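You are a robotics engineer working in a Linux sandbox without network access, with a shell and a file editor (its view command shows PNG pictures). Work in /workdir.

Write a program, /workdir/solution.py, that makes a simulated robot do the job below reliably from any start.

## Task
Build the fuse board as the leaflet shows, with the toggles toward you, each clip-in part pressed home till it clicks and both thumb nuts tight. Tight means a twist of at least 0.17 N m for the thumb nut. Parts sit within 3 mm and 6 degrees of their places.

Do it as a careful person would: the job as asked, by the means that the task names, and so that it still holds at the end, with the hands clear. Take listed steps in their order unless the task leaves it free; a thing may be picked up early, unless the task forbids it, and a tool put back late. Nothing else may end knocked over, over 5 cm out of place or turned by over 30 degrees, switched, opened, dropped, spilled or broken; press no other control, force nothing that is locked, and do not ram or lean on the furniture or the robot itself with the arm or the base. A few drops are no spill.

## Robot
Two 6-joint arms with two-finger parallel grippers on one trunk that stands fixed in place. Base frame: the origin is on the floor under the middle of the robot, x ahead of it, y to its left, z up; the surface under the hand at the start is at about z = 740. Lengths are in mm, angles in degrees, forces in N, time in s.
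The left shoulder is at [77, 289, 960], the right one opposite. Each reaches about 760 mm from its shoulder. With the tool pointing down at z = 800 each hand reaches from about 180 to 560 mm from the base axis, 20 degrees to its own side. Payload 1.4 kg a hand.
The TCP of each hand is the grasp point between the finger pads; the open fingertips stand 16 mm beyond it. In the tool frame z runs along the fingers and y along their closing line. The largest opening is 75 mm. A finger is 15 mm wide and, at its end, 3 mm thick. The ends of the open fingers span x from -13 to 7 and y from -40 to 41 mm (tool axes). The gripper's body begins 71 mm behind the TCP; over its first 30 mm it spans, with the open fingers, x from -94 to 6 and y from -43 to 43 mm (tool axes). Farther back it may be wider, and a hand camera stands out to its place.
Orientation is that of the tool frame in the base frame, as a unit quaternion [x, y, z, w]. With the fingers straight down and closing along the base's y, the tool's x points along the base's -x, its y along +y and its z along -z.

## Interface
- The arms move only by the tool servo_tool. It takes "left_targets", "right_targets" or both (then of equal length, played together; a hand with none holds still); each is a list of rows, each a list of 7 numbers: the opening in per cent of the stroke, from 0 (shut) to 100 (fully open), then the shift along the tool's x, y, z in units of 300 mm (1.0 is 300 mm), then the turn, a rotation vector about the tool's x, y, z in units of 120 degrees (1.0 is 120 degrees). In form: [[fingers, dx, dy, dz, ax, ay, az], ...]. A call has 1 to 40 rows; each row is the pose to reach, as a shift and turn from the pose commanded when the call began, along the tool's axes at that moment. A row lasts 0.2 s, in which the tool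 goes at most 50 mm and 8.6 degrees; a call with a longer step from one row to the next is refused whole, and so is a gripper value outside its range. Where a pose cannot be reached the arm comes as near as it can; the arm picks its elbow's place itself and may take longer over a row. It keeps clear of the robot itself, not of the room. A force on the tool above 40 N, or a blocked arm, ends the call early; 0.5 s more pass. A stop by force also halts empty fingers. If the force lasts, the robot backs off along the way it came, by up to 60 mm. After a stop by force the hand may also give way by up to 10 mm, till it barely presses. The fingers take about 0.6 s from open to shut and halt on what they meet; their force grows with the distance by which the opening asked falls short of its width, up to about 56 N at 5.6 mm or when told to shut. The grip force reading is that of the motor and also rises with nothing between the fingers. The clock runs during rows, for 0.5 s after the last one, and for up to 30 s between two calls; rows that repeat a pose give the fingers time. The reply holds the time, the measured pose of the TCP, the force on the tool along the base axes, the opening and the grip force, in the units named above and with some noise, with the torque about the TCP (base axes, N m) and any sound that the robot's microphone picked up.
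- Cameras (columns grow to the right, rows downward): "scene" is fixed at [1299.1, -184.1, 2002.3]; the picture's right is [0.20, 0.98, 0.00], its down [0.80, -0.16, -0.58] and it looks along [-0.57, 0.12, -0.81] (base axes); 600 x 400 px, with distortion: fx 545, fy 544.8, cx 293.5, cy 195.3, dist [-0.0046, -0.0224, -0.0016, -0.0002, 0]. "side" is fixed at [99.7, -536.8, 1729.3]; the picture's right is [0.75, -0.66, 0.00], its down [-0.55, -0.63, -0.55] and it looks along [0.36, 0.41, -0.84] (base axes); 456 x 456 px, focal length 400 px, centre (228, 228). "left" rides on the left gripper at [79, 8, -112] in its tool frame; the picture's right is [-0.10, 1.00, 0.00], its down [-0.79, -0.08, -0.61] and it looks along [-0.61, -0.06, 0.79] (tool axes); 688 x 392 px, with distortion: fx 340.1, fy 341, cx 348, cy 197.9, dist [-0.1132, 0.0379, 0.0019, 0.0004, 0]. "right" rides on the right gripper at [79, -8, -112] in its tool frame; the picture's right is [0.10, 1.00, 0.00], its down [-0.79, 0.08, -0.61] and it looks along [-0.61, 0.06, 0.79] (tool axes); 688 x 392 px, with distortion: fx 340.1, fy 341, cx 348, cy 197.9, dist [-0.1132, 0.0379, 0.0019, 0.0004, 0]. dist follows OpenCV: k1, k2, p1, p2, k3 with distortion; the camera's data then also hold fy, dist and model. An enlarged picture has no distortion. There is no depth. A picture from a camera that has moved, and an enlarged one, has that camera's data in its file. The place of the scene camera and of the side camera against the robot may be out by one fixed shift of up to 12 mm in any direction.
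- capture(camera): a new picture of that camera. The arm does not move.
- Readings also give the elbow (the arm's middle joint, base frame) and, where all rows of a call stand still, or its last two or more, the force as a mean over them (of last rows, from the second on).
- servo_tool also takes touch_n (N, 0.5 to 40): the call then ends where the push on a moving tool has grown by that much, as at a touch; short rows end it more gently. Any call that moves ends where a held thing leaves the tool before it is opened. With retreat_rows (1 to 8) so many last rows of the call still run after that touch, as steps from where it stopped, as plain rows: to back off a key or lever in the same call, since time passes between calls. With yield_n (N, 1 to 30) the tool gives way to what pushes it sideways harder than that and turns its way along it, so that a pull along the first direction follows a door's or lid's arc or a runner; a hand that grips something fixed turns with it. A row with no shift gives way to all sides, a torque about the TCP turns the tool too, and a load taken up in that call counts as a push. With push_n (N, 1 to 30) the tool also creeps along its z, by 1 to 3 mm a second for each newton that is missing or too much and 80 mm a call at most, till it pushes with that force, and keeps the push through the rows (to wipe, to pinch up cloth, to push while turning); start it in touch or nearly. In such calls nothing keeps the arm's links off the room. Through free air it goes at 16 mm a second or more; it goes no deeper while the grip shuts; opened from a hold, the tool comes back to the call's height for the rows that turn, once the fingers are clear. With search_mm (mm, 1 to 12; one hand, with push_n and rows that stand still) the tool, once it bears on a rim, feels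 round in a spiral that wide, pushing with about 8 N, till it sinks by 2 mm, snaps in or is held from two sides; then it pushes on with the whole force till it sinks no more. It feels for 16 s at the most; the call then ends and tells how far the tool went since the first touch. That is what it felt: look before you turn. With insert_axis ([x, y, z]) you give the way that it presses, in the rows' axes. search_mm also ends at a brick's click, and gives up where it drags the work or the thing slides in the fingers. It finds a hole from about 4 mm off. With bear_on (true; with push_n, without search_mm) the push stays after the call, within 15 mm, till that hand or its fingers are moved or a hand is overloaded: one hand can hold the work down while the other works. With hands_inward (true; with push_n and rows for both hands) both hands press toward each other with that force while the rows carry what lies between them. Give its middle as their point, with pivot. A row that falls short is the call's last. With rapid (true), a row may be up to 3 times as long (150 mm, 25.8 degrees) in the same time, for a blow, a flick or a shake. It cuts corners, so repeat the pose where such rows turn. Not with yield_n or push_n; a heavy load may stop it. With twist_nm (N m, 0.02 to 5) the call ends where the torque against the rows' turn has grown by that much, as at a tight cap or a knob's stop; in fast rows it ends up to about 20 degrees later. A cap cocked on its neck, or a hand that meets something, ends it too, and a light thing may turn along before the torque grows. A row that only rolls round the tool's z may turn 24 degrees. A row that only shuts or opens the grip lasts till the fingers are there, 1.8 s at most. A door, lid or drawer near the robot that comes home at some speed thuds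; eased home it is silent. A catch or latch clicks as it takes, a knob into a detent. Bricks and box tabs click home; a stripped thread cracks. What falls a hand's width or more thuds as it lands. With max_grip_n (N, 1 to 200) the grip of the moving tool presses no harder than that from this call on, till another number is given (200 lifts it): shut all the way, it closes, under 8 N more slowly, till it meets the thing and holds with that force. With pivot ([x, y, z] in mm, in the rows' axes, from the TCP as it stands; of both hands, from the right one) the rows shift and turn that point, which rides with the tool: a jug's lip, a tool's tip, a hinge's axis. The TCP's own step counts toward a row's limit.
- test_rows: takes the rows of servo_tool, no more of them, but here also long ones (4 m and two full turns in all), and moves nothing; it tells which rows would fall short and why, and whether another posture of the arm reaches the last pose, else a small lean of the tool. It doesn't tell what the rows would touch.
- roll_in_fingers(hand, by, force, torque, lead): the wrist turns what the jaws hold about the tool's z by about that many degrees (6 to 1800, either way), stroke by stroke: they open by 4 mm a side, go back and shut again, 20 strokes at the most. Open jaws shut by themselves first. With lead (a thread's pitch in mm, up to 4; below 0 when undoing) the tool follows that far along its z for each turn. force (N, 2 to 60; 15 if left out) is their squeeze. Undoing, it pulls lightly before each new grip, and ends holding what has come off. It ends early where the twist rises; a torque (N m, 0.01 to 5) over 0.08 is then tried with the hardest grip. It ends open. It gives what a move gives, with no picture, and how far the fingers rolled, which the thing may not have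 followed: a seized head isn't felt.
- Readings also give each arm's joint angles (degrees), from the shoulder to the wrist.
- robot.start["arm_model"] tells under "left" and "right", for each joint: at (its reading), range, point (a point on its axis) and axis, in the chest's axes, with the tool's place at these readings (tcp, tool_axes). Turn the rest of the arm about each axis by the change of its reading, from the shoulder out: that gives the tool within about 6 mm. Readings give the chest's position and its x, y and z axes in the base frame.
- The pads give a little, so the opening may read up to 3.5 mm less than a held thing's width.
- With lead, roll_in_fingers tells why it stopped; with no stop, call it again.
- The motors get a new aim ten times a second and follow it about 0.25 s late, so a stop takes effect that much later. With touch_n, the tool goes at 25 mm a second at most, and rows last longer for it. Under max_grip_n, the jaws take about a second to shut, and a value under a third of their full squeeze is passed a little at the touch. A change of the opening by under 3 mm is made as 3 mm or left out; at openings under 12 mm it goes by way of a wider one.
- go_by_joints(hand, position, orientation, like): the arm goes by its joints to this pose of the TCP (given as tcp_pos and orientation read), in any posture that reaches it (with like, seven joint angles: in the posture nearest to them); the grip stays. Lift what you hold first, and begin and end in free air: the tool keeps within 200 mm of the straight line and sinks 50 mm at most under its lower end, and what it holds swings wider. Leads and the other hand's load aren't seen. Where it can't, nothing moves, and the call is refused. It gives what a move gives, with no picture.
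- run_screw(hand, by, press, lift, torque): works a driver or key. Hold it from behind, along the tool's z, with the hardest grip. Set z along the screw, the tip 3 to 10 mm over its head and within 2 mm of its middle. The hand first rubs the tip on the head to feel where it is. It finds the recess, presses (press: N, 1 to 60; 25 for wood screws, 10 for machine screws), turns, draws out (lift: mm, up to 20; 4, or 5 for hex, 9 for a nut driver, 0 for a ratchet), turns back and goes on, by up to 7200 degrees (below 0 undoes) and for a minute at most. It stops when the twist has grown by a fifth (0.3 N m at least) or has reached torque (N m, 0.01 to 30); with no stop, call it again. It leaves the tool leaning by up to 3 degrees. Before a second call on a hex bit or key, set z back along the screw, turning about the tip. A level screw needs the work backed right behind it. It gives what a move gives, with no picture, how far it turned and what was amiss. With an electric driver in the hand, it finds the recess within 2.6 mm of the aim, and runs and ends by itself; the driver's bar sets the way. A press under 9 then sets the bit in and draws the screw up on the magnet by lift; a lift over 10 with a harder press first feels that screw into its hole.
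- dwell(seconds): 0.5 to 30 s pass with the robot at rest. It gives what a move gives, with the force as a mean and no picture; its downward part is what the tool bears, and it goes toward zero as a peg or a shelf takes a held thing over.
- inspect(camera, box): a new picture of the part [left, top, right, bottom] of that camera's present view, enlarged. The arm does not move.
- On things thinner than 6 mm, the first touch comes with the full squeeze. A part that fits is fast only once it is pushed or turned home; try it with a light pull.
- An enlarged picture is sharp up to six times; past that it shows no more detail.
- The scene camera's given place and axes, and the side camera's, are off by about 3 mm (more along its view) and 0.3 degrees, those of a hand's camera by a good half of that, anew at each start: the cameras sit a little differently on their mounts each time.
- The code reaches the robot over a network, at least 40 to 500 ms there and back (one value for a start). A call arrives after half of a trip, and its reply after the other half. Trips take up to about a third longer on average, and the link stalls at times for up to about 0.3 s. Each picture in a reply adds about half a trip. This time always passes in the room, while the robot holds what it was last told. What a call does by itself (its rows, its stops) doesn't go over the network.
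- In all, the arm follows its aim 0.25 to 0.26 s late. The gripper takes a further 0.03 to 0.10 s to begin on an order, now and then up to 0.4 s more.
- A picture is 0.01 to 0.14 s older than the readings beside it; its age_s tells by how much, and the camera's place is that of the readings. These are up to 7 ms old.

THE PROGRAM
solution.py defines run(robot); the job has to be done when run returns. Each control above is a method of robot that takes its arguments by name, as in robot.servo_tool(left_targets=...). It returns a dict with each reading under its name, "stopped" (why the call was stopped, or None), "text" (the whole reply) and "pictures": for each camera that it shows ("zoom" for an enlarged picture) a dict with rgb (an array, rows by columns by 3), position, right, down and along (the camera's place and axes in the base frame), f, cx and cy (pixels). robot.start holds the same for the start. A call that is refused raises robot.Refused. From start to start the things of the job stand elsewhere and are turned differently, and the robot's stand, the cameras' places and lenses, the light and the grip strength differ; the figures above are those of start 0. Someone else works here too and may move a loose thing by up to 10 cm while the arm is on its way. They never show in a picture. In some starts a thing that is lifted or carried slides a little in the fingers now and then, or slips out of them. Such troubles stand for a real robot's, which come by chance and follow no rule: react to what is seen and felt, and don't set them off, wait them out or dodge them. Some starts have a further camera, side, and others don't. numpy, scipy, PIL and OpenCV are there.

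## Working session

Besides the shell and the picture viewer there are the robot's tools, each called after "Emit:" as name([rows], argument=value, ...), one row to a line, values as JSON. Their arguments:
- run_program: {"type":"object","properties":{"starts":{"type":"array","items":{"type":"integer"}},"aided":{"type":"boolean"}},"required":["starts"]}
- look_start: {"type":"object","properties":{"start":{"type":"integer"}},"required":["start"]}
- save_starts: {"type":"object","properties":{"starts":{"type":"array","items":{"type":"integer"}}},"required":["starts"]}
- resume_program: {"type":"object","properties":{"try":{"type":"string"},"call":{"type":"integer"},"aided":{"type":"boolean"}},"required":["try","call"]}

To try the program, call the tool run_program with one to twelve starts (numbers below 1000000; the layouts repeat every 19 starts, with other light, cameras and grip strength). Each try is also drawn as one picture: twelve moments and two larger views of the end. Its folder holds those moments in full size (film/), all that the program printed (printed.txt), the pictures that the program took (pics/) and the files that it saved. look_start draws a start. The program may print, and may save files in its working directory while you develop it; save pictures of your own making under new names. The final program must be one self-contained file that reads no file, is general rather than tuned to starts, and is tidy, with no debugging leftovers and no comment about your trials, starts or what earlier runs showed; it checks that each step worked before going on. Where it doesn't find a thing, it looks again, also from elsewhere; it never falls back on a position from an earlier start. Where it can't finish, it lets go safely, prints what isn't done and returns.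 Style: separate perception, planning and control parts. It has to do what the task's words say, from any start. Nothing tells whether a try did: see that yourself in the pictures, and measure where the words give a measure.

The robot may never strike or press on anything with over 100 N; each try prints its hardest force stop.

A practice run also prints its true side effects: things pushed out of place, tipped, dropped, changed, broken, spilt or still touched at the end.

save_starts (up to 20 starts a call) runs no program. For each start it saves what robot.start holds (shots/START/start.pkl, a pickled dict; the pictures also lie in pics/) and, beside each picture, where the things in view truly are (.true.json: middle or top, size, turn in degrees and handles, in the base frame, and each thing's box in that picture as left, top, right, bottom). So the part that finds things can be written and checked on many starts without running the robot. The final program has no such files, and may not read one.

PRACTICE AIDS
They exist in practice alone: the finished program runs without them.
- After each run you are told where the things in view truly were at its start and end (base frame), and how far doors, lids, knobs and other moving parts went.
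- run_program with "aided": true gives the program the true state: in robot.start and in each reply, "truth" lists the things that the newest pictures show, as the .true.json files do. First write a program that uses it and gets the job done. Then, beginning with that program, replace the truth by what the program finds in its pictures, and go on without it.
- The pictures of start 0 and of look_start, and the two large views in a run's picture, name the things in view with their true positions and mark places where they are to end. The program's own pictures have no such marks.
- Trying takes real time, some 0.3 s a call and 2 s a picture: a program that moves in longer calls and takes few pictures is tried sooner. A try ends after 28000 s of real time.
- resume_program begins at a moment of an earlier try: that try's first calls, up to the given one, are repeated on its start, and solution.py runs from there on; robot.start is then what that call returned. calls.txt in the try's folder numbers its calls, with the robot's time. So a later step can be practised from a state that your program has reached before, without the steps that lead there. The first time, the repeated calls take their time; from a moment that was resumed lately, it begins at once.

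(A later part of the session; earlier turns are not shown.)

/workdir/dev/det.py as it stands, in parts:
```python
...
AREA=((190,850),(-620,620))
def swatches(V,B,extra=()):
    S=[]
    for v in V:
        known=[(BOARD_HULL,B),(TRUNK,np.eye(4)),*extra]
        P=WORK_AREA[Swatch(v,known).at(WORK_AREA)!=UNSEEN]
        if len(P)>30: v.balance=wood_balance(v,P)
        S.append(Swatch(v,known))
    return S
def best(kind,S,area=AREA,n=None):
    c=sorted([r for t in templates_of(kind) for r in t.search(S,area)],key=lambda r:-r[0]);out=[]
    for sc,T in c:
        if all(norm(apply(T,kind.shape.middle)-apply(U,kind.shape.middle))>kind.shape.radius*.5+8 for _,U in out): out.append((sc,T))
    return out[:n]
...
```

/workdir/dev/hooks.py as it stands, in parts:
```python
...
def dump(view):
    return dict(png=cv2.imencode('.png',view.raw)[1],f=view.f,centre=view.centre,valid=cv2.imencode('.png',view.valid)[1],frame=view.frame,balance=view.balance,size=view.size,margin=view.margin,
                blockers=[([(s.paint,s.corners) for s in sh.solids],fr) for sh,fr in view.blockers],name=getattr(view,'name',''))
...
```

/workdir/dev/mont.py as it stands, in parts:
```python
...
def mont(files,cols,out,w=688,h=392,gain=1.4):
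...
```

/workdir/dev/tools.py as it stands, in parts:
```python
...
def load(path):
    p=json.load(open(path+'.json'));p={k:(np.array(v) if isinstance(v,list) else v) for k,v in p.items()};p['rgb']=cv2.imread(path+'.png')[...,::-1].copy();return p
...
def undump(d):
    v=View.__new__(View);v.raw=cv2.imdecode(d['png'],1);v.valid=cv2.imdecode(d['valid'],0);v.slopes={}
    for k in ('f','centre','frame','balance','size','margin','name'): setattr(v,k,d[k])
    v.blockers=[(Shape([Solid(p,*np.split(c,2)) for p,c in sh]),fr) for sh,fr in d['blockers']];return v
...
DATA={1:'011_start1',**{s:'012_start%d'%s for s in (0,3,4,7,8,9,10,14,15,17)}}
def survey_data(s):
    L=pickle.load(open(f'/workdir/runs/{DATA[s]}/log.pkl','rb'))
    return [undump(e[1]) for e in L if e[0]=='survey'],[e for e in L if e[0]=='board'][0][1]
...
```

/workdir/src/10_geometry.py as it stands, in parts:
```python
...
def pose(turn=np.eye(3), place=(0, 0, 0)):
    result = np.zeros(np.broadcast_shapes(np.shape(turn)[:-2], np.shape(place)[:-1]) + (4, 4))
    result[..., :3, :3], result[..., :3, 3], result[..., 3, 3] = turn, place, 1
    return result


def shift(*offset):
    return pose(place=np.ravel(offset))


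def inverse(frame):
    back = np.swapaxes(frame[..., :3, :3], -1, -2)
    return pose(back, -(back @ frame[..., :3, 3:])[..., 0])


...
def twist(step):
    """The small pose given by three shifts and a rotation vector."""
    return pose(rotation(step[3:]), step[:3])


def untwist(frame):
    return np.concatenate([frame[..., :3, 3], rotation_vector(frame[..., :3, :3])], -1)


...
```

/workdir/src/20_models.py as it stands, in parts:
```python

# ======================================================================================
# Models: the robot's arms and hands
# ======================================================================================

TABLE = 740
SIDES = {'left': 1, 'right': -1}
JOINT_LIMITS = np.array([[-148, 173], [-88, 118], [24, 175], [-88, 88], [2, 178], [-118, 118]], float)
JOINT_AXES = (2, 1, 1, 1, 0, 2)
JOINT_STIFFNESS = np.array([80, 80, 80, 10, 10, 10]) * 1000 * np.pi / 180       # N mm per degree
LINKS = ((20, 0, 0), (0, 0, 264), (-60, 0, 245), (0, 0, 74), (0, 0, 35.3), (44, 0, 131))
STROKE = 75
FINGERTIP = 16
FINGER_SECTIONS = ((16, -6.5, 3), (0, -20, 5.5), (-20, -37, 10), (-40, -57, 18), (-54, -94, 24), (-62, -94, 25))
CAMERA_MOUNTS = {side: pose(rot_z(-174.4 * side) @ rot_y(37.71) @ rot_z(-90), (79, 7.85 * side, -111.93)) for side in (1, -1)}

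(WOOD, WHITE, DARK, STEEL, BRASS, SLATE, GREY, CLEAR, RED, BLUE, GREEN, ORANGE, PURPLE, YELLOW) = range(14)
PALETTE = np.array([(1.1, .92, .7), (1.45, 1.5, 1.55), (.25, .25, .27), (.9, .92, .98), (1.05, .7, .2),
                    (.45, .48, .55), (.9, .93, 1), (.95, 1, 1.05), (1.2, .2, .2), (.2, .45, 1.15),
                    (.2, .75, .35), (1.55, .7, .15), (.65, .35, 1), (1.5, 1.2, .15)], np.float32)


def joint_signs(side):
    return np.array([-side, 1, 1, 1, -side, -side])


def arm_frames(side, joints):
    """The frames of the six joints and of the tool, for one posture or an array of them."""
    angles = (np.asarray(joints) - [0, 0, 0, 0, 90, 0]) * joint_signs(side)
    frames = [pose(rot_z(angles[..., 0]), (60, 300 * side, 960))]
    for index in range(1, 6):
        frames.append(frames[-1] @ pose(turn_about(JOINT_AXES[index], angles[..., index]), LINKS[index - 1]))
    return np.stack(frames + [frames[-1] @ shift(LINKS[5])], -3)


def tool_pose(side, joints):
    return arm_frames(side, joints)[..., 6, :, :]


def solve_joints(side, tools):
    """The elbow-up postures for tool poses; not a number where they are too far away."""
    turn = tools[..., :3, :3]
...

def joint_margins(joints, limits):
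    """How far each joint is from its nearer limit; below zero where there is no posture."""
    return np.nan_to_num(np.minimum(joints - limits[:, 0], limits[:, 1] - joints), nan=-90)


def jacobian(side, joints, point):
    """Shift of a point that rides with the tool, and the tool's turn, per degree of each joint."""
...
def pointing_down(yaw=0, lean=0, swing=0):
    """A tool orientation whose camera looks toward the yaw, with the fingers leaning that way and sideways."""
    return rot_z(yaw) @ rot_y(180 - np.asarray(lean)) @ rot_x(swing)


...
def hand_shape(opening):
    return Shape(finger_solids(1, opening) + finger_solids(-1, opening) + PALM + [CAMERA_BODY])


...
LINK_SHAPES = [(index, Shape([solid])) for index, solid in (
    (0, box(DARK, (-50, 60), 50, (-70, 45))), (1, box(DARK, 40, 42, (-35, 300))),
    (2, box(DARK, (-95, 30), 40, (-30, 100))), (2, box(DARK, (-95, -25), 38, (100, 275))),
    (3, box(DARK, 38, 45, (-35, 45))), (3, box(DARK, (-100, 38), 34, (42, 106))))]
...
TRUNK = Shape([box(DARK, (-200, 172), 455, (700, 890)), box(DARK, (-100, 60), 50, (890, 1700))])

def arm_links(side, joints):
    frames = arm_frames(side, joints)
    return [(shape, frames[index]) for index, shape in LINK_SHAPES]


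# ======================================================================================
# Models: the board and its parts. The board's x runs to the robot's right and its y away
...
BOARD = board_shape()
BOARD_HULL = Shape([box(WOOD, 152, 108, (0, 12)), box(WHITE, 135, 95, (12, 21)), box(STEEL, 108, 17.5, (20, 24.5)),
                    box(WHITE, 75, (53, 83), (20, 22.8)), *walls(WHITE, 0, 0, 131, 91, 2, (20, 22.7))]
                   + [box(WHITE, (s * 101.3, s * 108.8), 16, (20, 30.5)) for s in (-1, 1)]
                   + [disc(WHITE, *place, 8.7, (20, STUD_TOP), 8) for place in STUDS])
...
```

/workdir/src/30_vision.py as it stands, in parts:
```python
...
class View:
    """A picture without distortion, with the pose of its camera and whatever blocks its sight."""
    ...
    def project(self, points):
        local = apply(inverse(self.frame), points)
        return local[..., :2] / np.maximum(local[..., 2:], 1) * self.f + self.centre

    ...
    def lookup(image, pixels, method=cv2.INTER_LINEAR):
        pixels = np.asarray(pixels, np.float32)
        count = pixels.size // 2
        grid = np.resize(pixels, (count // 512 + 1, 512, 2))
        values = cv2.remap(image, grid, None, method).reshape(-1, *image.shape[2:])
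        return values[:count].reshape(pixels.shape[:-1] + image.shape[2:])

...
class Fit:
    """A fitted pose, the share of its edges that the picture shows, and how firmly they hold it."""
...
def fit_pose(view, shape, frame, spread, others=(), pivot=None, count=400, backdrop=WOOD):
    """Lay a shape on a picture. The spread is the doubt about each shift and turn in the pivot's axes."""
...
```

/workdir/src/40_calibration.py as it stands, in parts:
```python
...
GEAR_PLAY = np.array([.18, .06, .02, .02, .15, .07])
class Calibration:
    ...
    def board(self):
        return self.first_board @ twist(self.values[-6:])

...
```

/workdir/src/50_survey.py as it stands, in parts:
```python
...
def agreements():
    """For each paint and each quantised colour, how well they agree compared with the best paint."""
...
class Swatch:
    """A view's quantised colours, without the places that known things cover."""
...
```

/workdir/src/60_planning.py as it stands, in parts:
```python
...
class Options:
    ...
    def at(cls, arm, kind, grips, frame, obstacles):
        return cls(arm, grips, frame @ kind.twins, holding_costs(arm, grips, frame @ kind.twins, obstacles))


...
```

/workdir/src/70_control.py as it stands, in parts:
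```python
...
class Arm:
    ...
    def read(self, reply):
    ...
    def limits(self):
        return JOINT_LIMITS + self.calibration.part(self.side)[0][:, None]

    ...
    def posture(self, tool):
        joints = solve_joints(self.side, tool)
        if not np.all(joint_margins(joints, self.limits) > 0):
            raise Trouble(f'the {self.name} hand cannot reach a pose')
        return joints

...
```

```bash
cd /workdir && cat > dev/ana15.py <<'EOF'
exec(open('/workdir/dev/tools.py').read())
from scipy.optimize import least_squares
SETS,TB=pickle.load(open('/tmp/sets.pkl','rb'))
GR=dict(off=[1,1,1,2.5,1.5,2.5],mount=[1.5,1.5,1.5,.15,.15,.15],play=[.08]*6,base=[1.5]*3,tilt=[.5,.5,.01],btilt=[.5,.5,.01],bz=[1.],grav=[.001,.2,.3,1,1,1],f=[.01],cam=[.5,.5,.01])
REF=[400,300,970]
def res(p,side,rows,B):
    q,sl,seen,g=map(np.array,zip(*rows));z=np.zeros(6)
    qq=q+p.get('off',z)-(GEAR_PLAY+p.get('play',z))*sl+p.get('grav',z)*g
    T=tool_pose(side,qq)
    qr=solve_joints(side,pose(pointing_down(),np.array(REF)*[1,side,1]))
    seen=seen.copy()
    if 'f' in p: seen[:,2,3]*=1+p['f'][0]
    b=shift(REF[0],300*side,REF[2]);b=b@twist(np.r_[p.get('base',z[:3]),p.get('tilt',z[:3])])@inverse(b)@shift(tool_pose(side,qr)[:3,3]-tool_pose(side,qr+p['off'])[:3,3])
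    B=B@twist(np.r_[0,0,p.get('bz',[0]),p.get('btilt',z[:3])])
    return untwist(inverse(B)@b@T@CAMERA_MOUNTS[side]@twist(p.get('mount',z))@seen)
def fit(key,names):
    sig=np.concatenate([GR[n] for n in names]);un=lambda x:dict(zip(names,np.split(x*sig,np.cumsum([len(GR[n]) for n in names])[:-1])))
    o=least_squares(lambda x:np.r_[(res(un(x),key[1],SETS[key],TB[key[0]])/[.4,.4,.4,.15,.15,.08]).ravel(),x],np.zeros(len(sig)))
    return un(o.x),res(un(o.x),key[1],SETS[key],TB[key[0]]),o.cost*2
if __name__=='__main__':
  for extra in ([],['base'],['base','tilt'],['base','btilt'],['base','grav'],['base','grav','btilt'],['base','tilt','btilt'],['base','btilt','f'],['btilt']):
    R=[fit(k,['off','mount','play']+extra) for k in SETS]
    print(extra,'chi2 %.0f'%sum(r[2] for r in R),'n',sum(r[1].size for r in R),np.vstack([r[1] for r in R]).std(0))
    for n in extra or ['mount']: print('    ',n,'mean',np.mean([r[0][n] for r in R],0).round(3).tolist(),'sd',np.std([r[0][n] for r in R],0).round(3).tolist())
  for k in SETS:
    p=fit(k,['off','mount','play','base','btilt'])[0];print(k,len(SETS[k]),p['off'].round(1),p['base'].round(1),p['btilt'],p['mount'])
EOF
python3 dev/ana15.py
```

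```text
[] chi2 1757 n 1092 [0.47 0.39 0.47 0.18 0.17 0.1 ]
     mount mean [-0.445, -0.577, -0.147, -0.087, 0.019, 0.047] sd [0.801, 1.195, 2.296, 0.122, 0.184, 0.169]
['base'] chi2 1611 n 1092 [0.43 0.36 0.44 0.18 0.17 0.1 ]
     base mean [-0.849, 0.213, -0.26] sd [0.776, 1.081, 0.85]
['base', 'tilt'] chi2 946 n 1092 [0.36 0.31 0.32 0.15 0.08 0.07]
     base mean [-0.428, 0.151, 0.079] sd [0.616, 1.224, 0.593]
     tilt mean [0.047, -0.466, 0.0] sd [0.224, 0.26, 0.0]
['base', 'btilt'] chi2 965 n 1092 [0.37 0.31 0.32 0.15 0.09 0.07]
     base mean [0.682, 0.232, 0.052] sd [1.065, 1.117, 0.807]
     btilt mean [-0.4, -0.027, -0.0] sd [0.237, 0.215, 0.0]
['base', 'grav'] chi2 1445 n 1092 [0.41 0.34 0.41 0.17 0.16 0.1 ]
     base mean [0.032, 0.293, 0.297] sd [0.613, 0.966, 0.564]
     grav mean [0.0, 0.008, 0.051, 0.07, -0.288, -0.083] sd [0.0, 0.025, 0.055, 0.136, 0.355, 0.26]
['base', 'grav', 'btilt'] chi2 876 n 1092 [0.33 0.3  0.3  0.15 0.08 0.06]
     base mean [0.561, 0.221, 0.163] sd [0.741, 0.875, 0.517]
     grav mean [-0.0, 0.011, -0.0, 0.052, -0.133, -0.081] sd [0.0, 0.022, 0.049, 0.121, 0.394, 0.188]
     btilt mean [-0.355, -0.02, 0.0] sd [0.325, 0.197, 0.0]
['base', 'tilt', 'btilt'] chi2 920 n 1092 [0.36 0.31 0.32 0.15 0.08 0.07]
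     base mean [0.163, 0.158, -0.071] sd [0.485, 0.893, 0.49]
     tilt mean [0.039, -0.275, 0.0] sd [0.198, 0.218, 0.0]
     btilt mean [-0.211, -0.001, -0.0] sd [0.119, 0.168, 0.0]
['base', 'btilt', 'f'] chi2 927 n 1092 [0.35 0.3  0.32 0.15 0.09 0.07]
     base mean [0.666, 0.251, 0.122] sd [1.049, 0.812, 0.841]
     btilt mean [-0.406, -0.027, -0.0] sd [0.237, 0.211, 0.0]
     f mean [0.001] sd [0.004]
['btilt'] chi2 1142 n 1092 [0.43 0.37 0.35 0.16 0.1  0.07]
     btilt mean [-0.324, 0.001, 0.0] sd [0.223, 0.234, 0.002]
(1, 1) 19 [-0.6  0.9 -0.3  3.3 -1.7 -0.4] [ 1.7  1.2 -0.8] [-0.88 -0.31  0.  ] [ 2.19  1.25 -1.46  0.    0.12  0.05]
(1, -1) 19 [ 0.5  0.6  0.2  4.4  1.  -0.2] [ 2.5 -1.3  0.5] [-0.58  0.41 -0.  ] [-1.05  0.08 -1.57  0.13 -0.08 -0.05]
(0, 1) 6 [ 0.1  0.8  0.9 -0.3  1.  -0.6] [0.7 0.2 0.6] [-0.48 -0.04  0.  ] [-0.46  0.11 -2.36 -0.13  0.01  0.03]
(0, -1) 6 [-0.6 -0.4  1.8  1.6  0.5 -0.6] [ 0.5  2.3 -1. ] [-0.33  0.15  0.  ] [-0.71 -1.32  1.66  0.16 -0.23 -0.14]
(3, 1) 6 [-0.3  0.9 -0.2  3.9 -0.5  1.5] [-0.  -1.2  0.3] [-0.31  0.05 -0.  ] [ 0.96  0.89  0.67 -0.12  0.07  0.01]
(3, -1) 6 [ 0.2  0.9 -0.6 -2.   0.8  1.2] [ 0.  -0.3  1.2] [-0.28 -0.16 -0.  ] [-0.68  0.33 -1.38 -0.15  0.02  0.04]
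(4, 1) 6 [-0.7  0.9  0.4 -0.7 -0.8 -4.4] [0.2 0.4 0.3] [-0.71 -0.29  0.  ] [ 1.29  0.65  0.61 -0.11  0.07  0.04]
(4, -1) 6 [-0.3 -0.1  0.4 -0.4 -0.8 -0.8] [-0.   0.9  1.1] [-0.05  0.01  0.  ] [-1.23  0.26 -0.25  0.05 -0.08 -0.03]
(7, 1) 6 [-0.4  0.3  0.5  2.3 -0.9 -0.7] [ 0.1 -1.   1.2] [-0.19 -0.07 -0.  ] [ 0.56  0.77  1.04 -0.05  0.03  0.  ]
(7, -1) 6 [-0.6  0.1  0.5 -0.6 -2.2 -3.5] [ 0.7 -0.1 -0.5] [-0.19  0.15 -0.  ] [-0.94 -0.09  0.27 -0.07 -0.03 -0.01]
(8, 1) 6 [-0.2  0.1  0.5 -2.3  0.1  0.7] [-0.4 -1.  -0.3] [-0.19  0.03 -0.  ] [ 1.13  0.22  1.71 -0.04  0.02 -0.02]
(8, -1) 6 [-0.6  0.   1.3 -0.  -1.3  2.5] [ 0.4  2.4 -0.8] [-0.22  0.06  0.  ] [-0.34 -0.15  1.71 -0.03 -0.04  0.01]
(9, 1) 6 [-1.   0.3  0.2 -2.7 -1.6  0.9] [ 0.1 -0.3 -0.1] [-0.42 -0.43 -0.  ] [ 0.98 -0.93 -2.76 -0.03  0.02 -0.02]
(9, -1) 6 [ 0.   0.8 -0.2 -0.7  1.  -3.6] [-0.2  0.1  0.2] [-0.13 -0.08  0.  ] [-2.34 -0.22 -1.52 -0.01 -0.08 -0.01]
(10, 1) 19 [-0.1  0.5  1.   0.3  0.5 -2.3] [3.2 0.3 0.8] [-0.83 -0.27  0.  ] [ 0.61  1.02 -2.53 -0.15 -0.05 -0.04]
(10, -1) 17 [ 0.   0.6  0.6 -1.5  0.5  4.8] [3.5 0.5 0.7] [-0.76  0.26 -0.  ] [-0.9   0.82  2.26  0.03  0.01  0.06]
(14, 1) 6 [-0.6  1.   0.5  0.2 -0.4 -3.3] [-0.1  2.3 -1.3] [-0.6  -0.01  0.  ] [-0.15 -0.44 -2.64 -0.02 -0.11 -0.05]
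(14, -1) 6 [-0.2  0.3  0.6 -1.  -0.   2. ] [0.6 1.  0.4] [-0.29  0.07 -0.  ] [-2.21 -1.72 -0.61  0.09 -0.08  0.02]
(15, 1) 6 [0.1 0.3 0.9 4.9 2.2 2.4] [-0.2  0.6 -1.9] [-0.51 -0.43 -0.  ] [ 1.15 -0.04 -0.71  0.11  0.12  0.06]
(15, -1) 6 [ 0.1  0.2  0.1  2.8 -0.1  1.4] [-0.1 -0.1 -0.2] [-0.06  0.25  0.  ] [ 0.01  0.18 -2.28  0.08 -0.05 -0.03]
(17, 1) 6 [-0.1  0.2  0.8 -0.8  0.3  1. ] [ 0.9 -1.7  0.6] [-0.44 -0.05  0.  ] [ 1.3   1.4   2.87 -0.19  0.06 -0.01]
(17, -1) 6 [ 0.1  0.7  0.2 -0.8  1.   2.6] [1.1 0.1 0.1] [-0.37  0.09 -0.  ] [-0.89  0.11 -0.93 -0.18  0.03  0.06]
```

View /workdir/dev/scenes1.png

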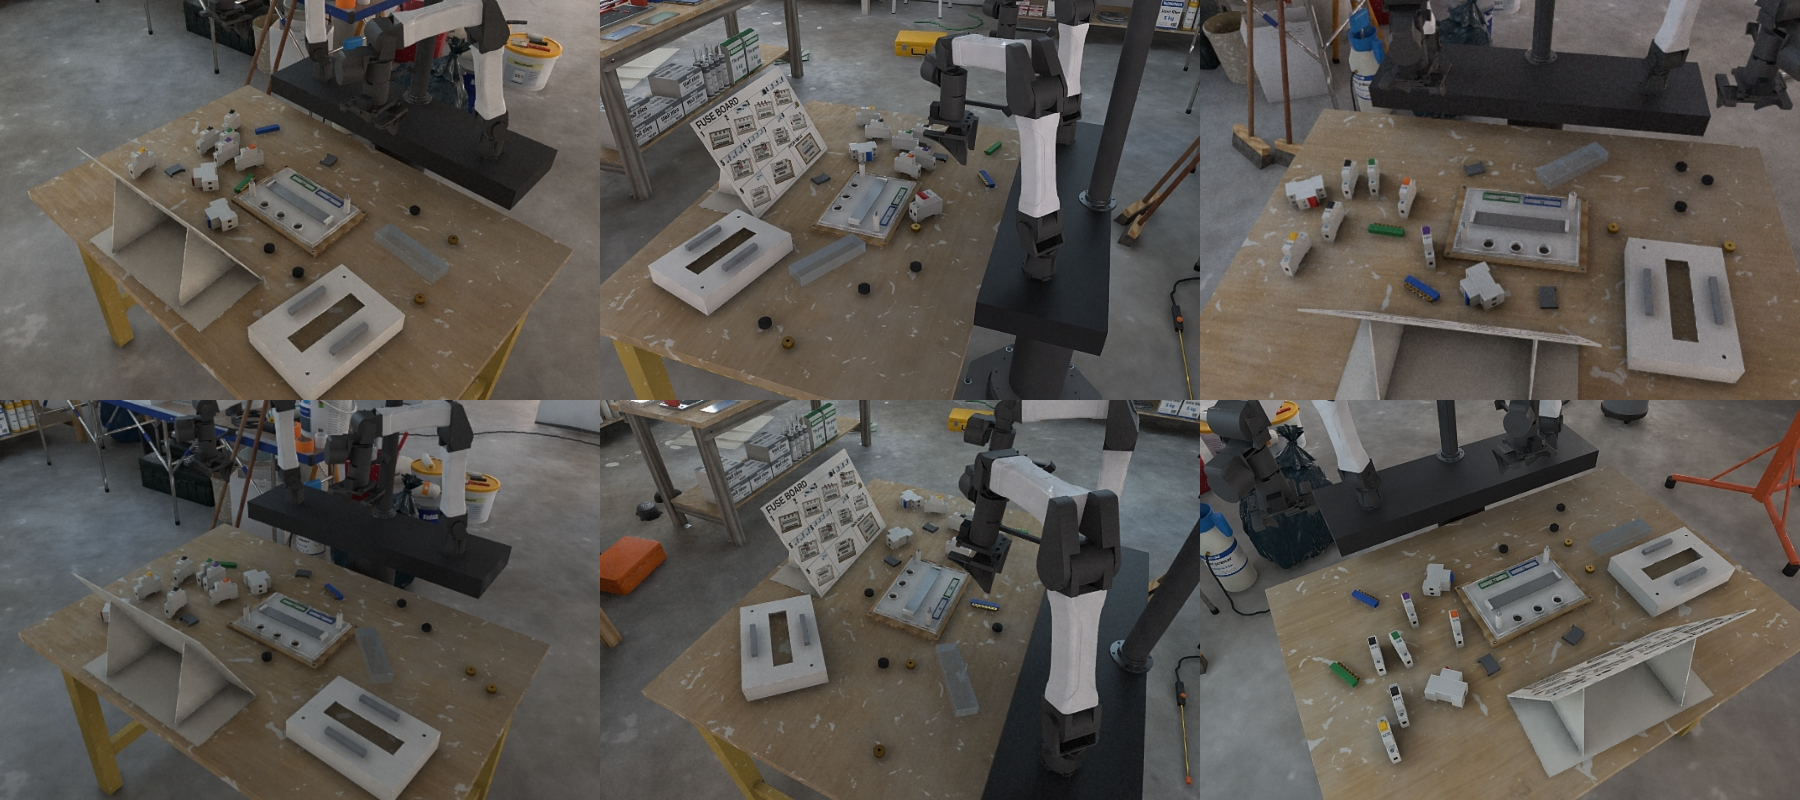

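```bash
cd /workdir
cat dev/mont.py; ls shots | tr '\n' ' '
```

```text
import cv2,sys,numpy as np
def mont(files,cols,out,w=688,h=392,gain=1.4):
    ims=[]
    for f in files:
        im=cv2.imread(f) if isinstance(f,str) else f
        k=min(w/im.shape[1],h/im.shape[0]);im=cv2.resize(im,None,fx=k,fy=k,interpolation=cv2.INTER_AREA if k<1 else cv2.INTER_CUBIC)
        c=np.zeros((h,w,3),np.uint8);c[:im.shape[0],:im.shape[1]]=np.clip(im[:h,:w]*float(gain),0,255)
        if isinstance(f,str): cv2.putText(c,f.split('/')[-1][:-4],(3,12),0,.45,(0,255,255),1)
        ims.append(c)
    while len(ims)%cols: ims.append(np.zeros((h,w,3),np.uint8))
    cv2.imwrite(out,np.vstack([np.hstack(ims[i:i+cols]) for i in range(0,len(ims),cols)]))
if __name__=='__main__':
    mont(sys.argv[2:],int(sys.argv[1]),'/workdir/dev/a.png')
0 1 10 11 12 13 14 15 16 17 18 2 3 4 5 6 7 8 9 
```

```bash
cd /workdir && python3 - <<'EOF'
import re
p='src/20_models.py';s=open(p).read()
s=s.replace('''

def arm_links(side, joints):
    frames = arm_frames(side, joints)
    return [(shape, frames[index]) for index, shape in LINK_SHAPES]
''','')
s=s.replace('''def joint_margins(joints, limits):
    """How far each joint is from its nearer limit; below zero where there is no posture."""
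    return np.nan_to_num(np.minimum(joints - limits[:, 0], limits[:, 1] - joints), nan=-90)


''','')
open(p,'w').write(s)
open('src/40_calibration.py','w').write('''

# ======================================================================================
# Perception: where the arms and their cameras truly are
# ======================================================================================

GEAR_PLAY = np.array([.18, .06, .02, .02, .15, .07])


class ArmModel:
    """An arm as it truly is: with joint offsets, gear play, and errors in its camera's mount and its own."""

    SPREAD = np.r_[1, 1, 1, 2.5, 1.5, 2.8, [.06] * 6, 1.3, 1.3, 1.8, .15, .15, .15, 1.3, 1.3, 1.3, .25, .25, .03]

    def __init__(self, side, errors):
        self.side, self.offsets, self.play = side, errors[:6], GEAR_PLAY + errors[6:12]
        self.mount = CAMERA_MOUNTS[side] @ twist(errors[12:18])
        self.limits = JOINT_LIMITS + self.offsets[:, None]
        # The readings are nearly right with the hand pointing down straight ahead of its shoulder.
        ahead = pose(pointing_down(), (400, 300 * side, 970))
        reached = tool_pose(side, solve_joints(side, ahead) + self.offsets)[:3, 3]
        self.base = shift(ahead[:3, 3]) @ twist(errors[18:] + [0, 0, 0, 0, -.3, 0]) @ shift(-reached)

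    def joints(self, motors, slack):
        return motors + self.offsets - self.play * slack

    def frames(self, joints):
        return self.base @ arm_frames(self.side, joints)

    def tool(self, joints):
        return self.frames(joints)[..., 6, :, :]

    def solve(self, tools):
        return solve_joints(self.side, inverse(self.base) @ tools)

    def margins(self, joints):
        """How far each joint is from its nearer limit; below zero where there is no posture."""
        return np.nan_to_num(np.minimum(joints - self.limits[:, 0], self.limits[:, 1] - joints), nan=-90)

    def body(self, joints, opening):
        """The placed shapes that make up the arm."""
        frames = self.frames(joints)
        return [(shape, frames[index]) for index, shape in LINK_SHAPES] + [(hand_shape(round(opening)), frames[6])]


class Calibration:
    """The models of both arms and the board's pose that best explain the hands' views of the board."""

    SPREAD = np.r_[ArmModel.SPREAD, ArmModel.SPREAD, 8, 8, .3, .15, .15, .5]
    SIGHTING_SPREAD = np.array([.4, .4, .45, .15, .12, .08])

    def __init__(self, board):
        self.first_board = board
        self.values = np.zeros(len(self.SPREAD))
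        self.sightings = []
        self.models, self.board = self.unpack(self.values)

    def unpack(self, values):
        models = {side: ArmModel(side, errors) for side, errors in zip((1, -1), np.split(values[:-6], 2))}
        return models, self.first_board @ twist(values[-6:])

    def add(self, side, motors, slack, camera, fit):
        doubt = np.diag(self.SIGHTING_SPREAD ** 2) + 4 * np.linalg.inv(fit.information + 1e-4 * np.eye(6))
        self.sightings.append((side, motors, slack, inverse(camera) @ fit.frame, np.linalg.inv(np.linalg.cholesky(doubt))))
        for _ in range(3):
            misses = self.misses(self.values)
            weights = np.repeat(1 / (1 + np.sum(misses ** 2, 1) / 30), 6) if len(self.sightings) > 6 else 1
            slopes = np.array([(self.misses(self.values + nudge) - misses).ravel() for nudge in np.diag(self.SPREAD * .01)]) * 100
            pull = (slopes * weights) @ misses.ravel() + self.values / self.SPREAD
            self.values -= np.linalg.solve((slopes * weights) @ slopes.T + np.eye(len(pull)), pull) * self.SPREAD
        self.models, self.board = self.unpack(self.values)

    def misses(self, values):
        (models, board), result = self.unpack(values), []
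        for side in {sighting[0] for sighting in self.sightings}:
            _, motors, slack, seen, scale = map(np.array, zip(*(s for s in self.sightings if s[0] == side)))
            model = models[side]
            miss = untwist(inverse(board) @ model.tool(model.joints(motors, slack)) @ model.mount @ seen)
            result.append((scale @ miss[..., None])[..., 0])
        return np.vstack(result)
''')
EOF
cat > dev/conv.py <<'EOF'
exec(open('/workdir/dev/tools.py').read())
SETS,TB=pickle.load(open('/tmp/sets.pkl','rb'))
for s in DATA:
    L=pickle.load(open(f'/workdir/runs/{DATA[s]}/log.pkl','rb'));st=pickle.load(open(f'shots/{s}/start.pkl','rb'))
    _,B0,vals=[e for e in L if e[0]=='board'][0]
    C=Calibration(B0@inverse(twist(vals[-6:])));t=time.time()
    for e in L:
        if e[0]=='sight': C.add(e[1],e[2],e[3],e[4],Fit(e[5],e[7],e[6],300))
    print(s,'first',untwist(inverse(TB[s])@C.first_board)[[0,1,5]],'final',untwist(inverse(TB[s])@C.board),'chi2/n %.2f'%np.mean(C.misses(C.values)**2),'%.1fs'%(time.time()-t))
    V=[undump(e[1]) for e in L if e[0]=='survey'];out=[]
    if s==1: print([ (v.name,v.frame[:3,3]) for v in V[:2]],st['pictures']['scene']['position'],V[0].frame[:3,2],V[1].frame[:3,2],st['pictures']['scene']['along'])
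    corr={}
    for v,e in zip(V,[e for e in L if e[0]=='survey']):
        d=dict(e[1])
        if v.name in SIDES:
            side=SIDES[v.name];o=vals[(0 if side>0 else 18):];m=C.models[side]
            q=solve_joints(side,v.frame@inverse(CAMERA_MOUNTS[side]@twist(o[12:18])))-o[:6]+m.offsets
            d['frame']=m.tool(q)@m.mount;d['blockers']=[(d['blockers'][0][0],m.tool(q))]+d['blockers'][1:]
        else:
            if v.name not in corr:
                raw=View(st['pictures'][v.name]).frame;best=None
                for w in V:
                    if w.name==v.name:
                        w2=undump(dump_) if False else w;keep=w.frame;w.frame=raw
                        try: f=fit_pose(w,BOARD,C.board,(8,8,8,.3,.3,.3),pivot=raw)
                        except Exception: f=None
                        w.frame=keep
                        if f and (best is None or f.score*f.points>best.score*best.points): best=f
                corr[v.name]=C.board@inverse(best.frame)@raw;print('   ',v.name,'%.2f'%best.score,untwist(inverse(raw)@corr[v.name]))
            d['frame']=corr[v.name]
        out.append(('survey',d))
    os.makedirs(f'dev/data',exist_ok=True);pickle.dump(out+[('board',C.board,C.values)],open(f'dev/data/{s}.pkl','wb'))
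EOF
python3 dev/conv.py
```

```text
1 first [ 3.25 -3.63  0.05] final [ 0.14  0.53 -0.07 -0.11 -0.   -0.11] chi2/n 0.10 1.2s
[('scene', array([ 756.21,  643.35, 1655.98])), ('scene', array([ 756.21,  643.35, 1655.98]))] [ 761.4  639.4 1652.3] [-0.27 -0.55 -0.79] [-0.27 -0.55 -0.79] [-0.27 -0.55 -0.79]
    scene 0.61 [-4.17  2.31 -8.33  0.07  0.09  0.15]
    side 0.57 [-2.76 -4.08 10.41 -0.08  0.04 -0.23]
0 first [ 5.03 -3.09  0.22] final [ 2.21  0.39  0.03 -0.09 -0.02 -0.03] chi2/n 0.21 1.2s
    scene 0.62 [ 0.54  0.71  0.55 -0.11  0.11  0.22]
    side 0.63 [ 0.39  1.49  5.62 -0.06 -0.03  0.21]
3 first [-12.54   9.69  -0.04] final [-2.16  0.76 -0.03 -0.   -0.01  0.02] chi2/n 0.18 1.2s
    scene 0.59 [-7.34  6.95 -3.54 -0.15  0.06 -0.24]
    side 0.59 [ 2.37  0.44  5.43 -0.21 -0.   -0.02]
4 first [-2.36  4.74  0.  ] final [ 0.57  1.   -0.04 -0.04 -0.03 -0.25] chi2/n 0.14 1.2s
    scene 0.60 [-0.9  -0.73  4.33  0.09  0.09  0.09]
    side 0.64 [-2.66  1.17  5.03 -0.04  0.06  0.16]
7 first [8.48 2.96 0.38] final [-0.83  0.2  -0.03  0.   -0.04  0.02] chi2/n 0.09 1.2s
    scene 0.63 [-2.55  2.3   1.96 -0.18  0.03  0.11]
    side 0.59 [-4.59  0.54  2.82 -0.11 -0.15  0.03]
8 first [ 0.37 -0.73 -0.37] final [ 1.2   0.41  0.04 -0.01 -0.02 -0.12] chi2/n 0.08 1.2s
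    scene 0.63 [-0.13  1.45  1.36  0.02 -0.05 -0.07]
    side 0.54 [ 0.77  3.71 -3.01 -0.    0.07  0.08]
9 first [-1.46  3.16  0.05] final [-0.42  0.86  0.03 -0.03 -0.02 -0.21] chi2/n 0.17 1.2s
    scene 0.61 [ 1.13 -0.02  4.47 -0.03 -0.01  0.19]
    side 0.59 [ 2.05  2.59  2.16 -0.1   0.2   0.14]
10 first [ 5.19  4.52 -1.79] final [ 2.78 -0.45 -0.01 -0.08  0.03 -0.52] chi2/n 0.18 1.2s
    scene 0.64 [ 0.09  1.52  0.17 -0.03  0.02 -0.05]
    side 0.57 [-4.87  5.43 -3.59 -0.13 -0.1   0.27]
14 first [10.1  -6.73  0.06] final [ 2.29  0.72  0.06 -0.06  0.02 -0.19] chi2/n 0.27 1.2s
    scene 0.61 [-1.67  6.15  0.81 -0.22  0.04  0.24]
    side 0.66 [-6.55  1.89  1.99 -0.06  0.11  0.14]
15 first [-6.77 -5.58 -0.01] final [-0.1   0.97  0.01 -0.03 -0.02 -0.14] chi2/n 0.15 1.2s
    scene 0.66 [ 2.9   0.04  1.22 -0.01  0.22  0.07]
    side 0.62 [ 1.14 -2.77  5.6  -0.14  0.18  0.13]
17 first [ 4.12  3.94 -0.17] final [-0.99  0.03 -0.   -0.06 -0.02 -0.1 ] chi2/n 0.09 1.2s
    scene 0.61 [ 1.47 -3.35  7.77  0.02 -0.03 -0.05]
    side 0.60 [-3.02  8.25 -2.42 -0.1   0.16  0.01]
```

```bash
cd /workdir && python3 - <<'EOF'
p='dev/tools.py';s=open(p).read()
s=s.replace("L=pickle.load(open(f'/workdir/runs/{DATA[s]}/log.pkl','rb'))\n    return","L=pickle.load(open(f'/workdir/dev/data/{s}.pkl','rb'))\n    return")
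open(p,'w').write(s)
EOF
cat > dev/reg.py <<'EOF'
exec(open('/workdir/dev/det.py').read().split("if __name__")[0])
ims=[]
for s in DATA:
    V,B=survey_data(s);S=swatches(V,B)
    grid=np.stack(np.meshgrid(np.arange(100,1100,8),np.arange(-800,800,8),TABLE,indexing='ij'),-1)[:,:,0]
    codes=np.array([w.at(grid) for w in S]);seen=(codes!=UNSEEN).sum(0)
    share=agreements()[WOOD,codes].sum(0)/(seen+.01)
    m=(cv2.GaussianBlur(share.astype('f4'),(0,0),1.5)>.75).astype('u1')
    n,lab,st,_=cv2.connectedComponentsWithStats(m);big=np.isin(lab,1+np.nonzero(st[1:,4]>300)[0])
    pts=grid[big][:,:2].astype('f4');print(s,B[:2,3].round(),cv2.minAreaRect(pts),pts.min(0),pts.max(0))
    im=np.dstack([share*255,share*255,share*255*big]).astype('u1');im[seen==0]=(0,90,0);ims.append(im)
mont(ims,4,'dev/a.png',400,250,1)
EOF
python3 dev/reg.py
```

```text
1 [486. -50.] ((595.9999389648438, 67.99993896484375), (991.9998779296875, 1447.999755859375), -0.0) [ 100. -656.] [1092.  792.]
0 [485.  -2.] ((604.0, -4.0), (1592.0, 976.0), 90.0) [ 116. -800.] [1092.  792.]
3 [536.   2.] ((608.0, -4.0), (1592.0, 968.0), 90.0) [ 124. -800.] [1092.  792.]
4 [486. -51.] ((596.0, -4.0), (1592.0, 992.0), 90.0) [ 100. -800.] [1092.  792.]
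7 [535.  51.] ((595.9999389648438, 87.99993896484375), (991.9998779296875, 1407.999755859375), -0.0) [ 100. -616.] [1092.  792.]
8 [485.  -1.] ((595.9999389648438, -4.0001220703125), (991.9998779296875, 1591.999755859375), 0.0) [ 100. -800.] [1092.  792.]
9 [536.  50.] ((595.9999389648438, 75.99993896484375), (991.9998779296875, 1431.999755859375), -0.0) [ 100. -640.] [1092.  792.]
10 [ 485. -103.] ((612.0, -4.0), (1592.0, 960.0), 90.0) [ 132. -800.] [1092.  792.]
14 [486. -52.] ((596.0, -4.0), (1592.0, 992.0), 90.0) [ 100. -800.] [1092.  792.]
15 [486. -50.] ((596.0, -4.0), (1592.0, 992.0), 90.0) [ 100. -800.] [1092.  792.]
17 [485.  51.] ((595.9999389648438, -4.0001220703125), (991.9998779296875, 1591.999755859375), -0.0) [ 100. -800.] [1092.  792.]
```

View /workdir/dev/a.png

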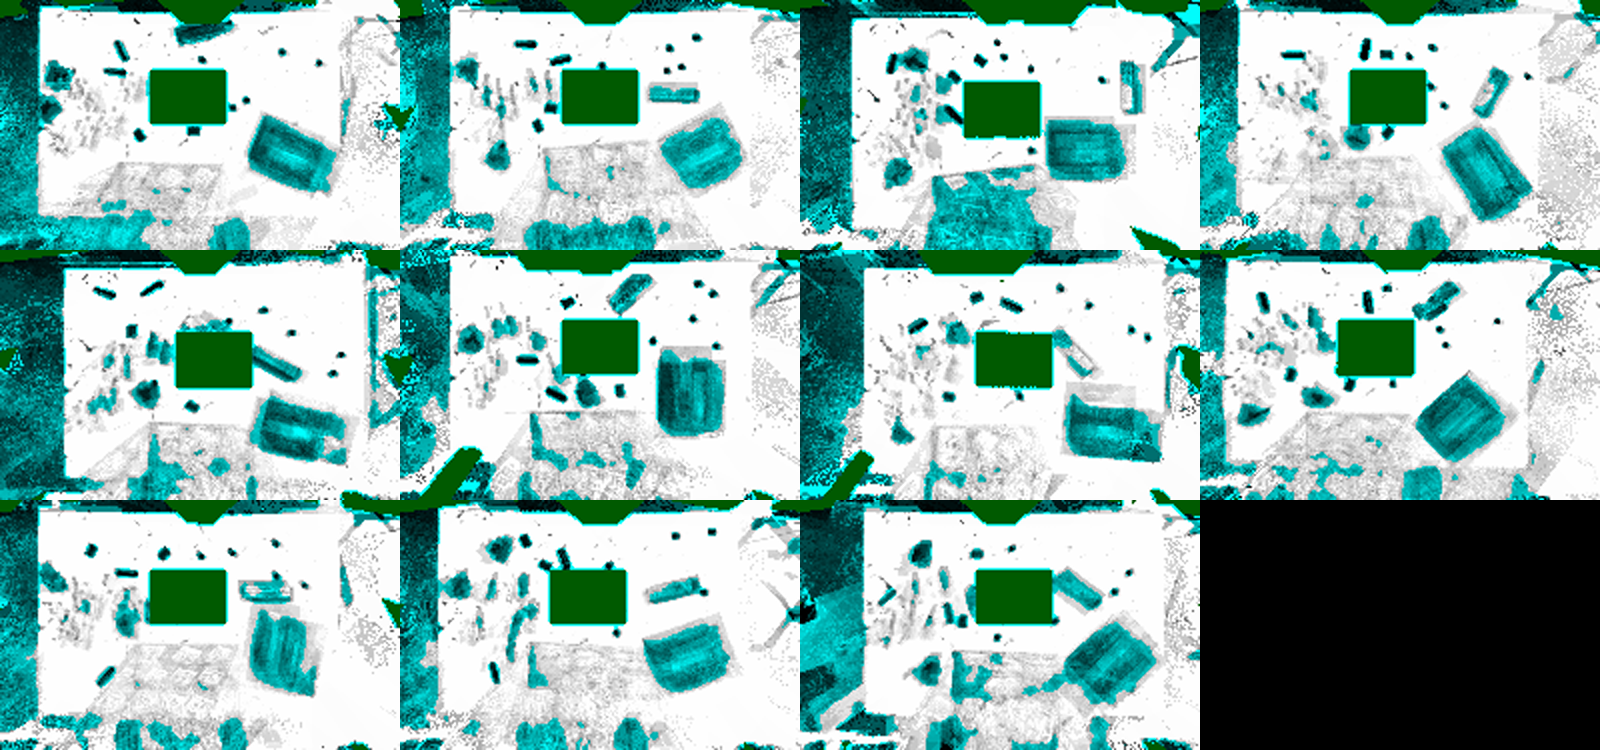

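```bash
cd /workdir && python3 - <<'EOF'
p='dev/det.py';s=open(p).read()
a=s.index('def swatches');b=s.index('def best')
s=s[:a]+'''CORE=np.array([(x,y,TABLE) for x in np.linspace(240,700,20) for y in np.linspace(-480,480,41)])
def rebalance(V,B):
    known=[(BOARD_HULL,B),(TRUNK,np.eye(4))]
    for name in {v.name for v in V}:
        C=np.vstack([v.lookup(v.raw,v.project(CORE[Swatch(v,known).at(CORE)!=UNSEEN])).reshape(-1,3) for v in V if v.name==name]).astype(float)+1
        w=C[:,0]/C[:,2];bal=PALETTE[WOOD]/np.median(C[w>=np.median(w)],0)
        for v in V:
            if v.name==name: v.balance=bal
def swatches(V,B,extra=()):
    rebalance(V,B)
    return [Swatch(v,[(BOARD_HULL,B),(TRUNK,np.eye(4)),*extra]) for v in V]
'''+s[b:]
open(p,'w').write(s)
EOF
python3 dev/reg.py
```

```text
1 [486. -50.] ((595.9999389648438, 71.99993896484375), (1439.999755859375, 991.9998779296875), 90.0) [ 100. -648.] [1092.  792.]
0 [485.  -2.] ((603.4957275390625, 2.969482421875), (1592.7913818359375, 990.6631469726562), 89.12532043457031) [ 100. -800.] [1092.  792.]
3 [536.   2.] ((612.0, -4.0), (1592.0, 960.0), 90.0) [ 132. -800.] [1092.  792.]
4 [486. -51.] ((596.0, 64.0), (1456.0, 992.0), 90.0) [ 100. -664.] [1092.  792.]
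7 [535.  51.] ((596.0, 88.0), (1408.0, 992.0), 90.0) [ 100. -616.] [1092.  792.]
8 [485.  -1.] ((596.0, -4.0), (1592.0, 992.0), 90.0) [ 100. -800.] [1092.  792.]
9 [536.  50.] ((595.9999389648438, 103.99993896484375), (991.9998779296875, 1375.999755859375), -0.0) [ 100. -584.] [1092.  792.]
10 [ 485. -103.] ((612.0, 44.0), (1496.0, 960.0), 90.0) [ 132. -704.] [1092.  792.]
14 [486. -52.] ((595.9999389648438, -4.0001220703125), (991.9998779296875, 1591.999755859375), 0.0) [ 100. -800.] [1092.  792.]
15 [486. -50.] ((596.0, 56.0), (1472.0, 992.0), 90.0) [ 100. -680.] [1092.  792.]
17 [485.  51.] ((595.9999389648438, -4.0001220703125), (991.9998779296875, 1591.999755859375), -0.0) [ 100. -800.] [1092.  792.]
```

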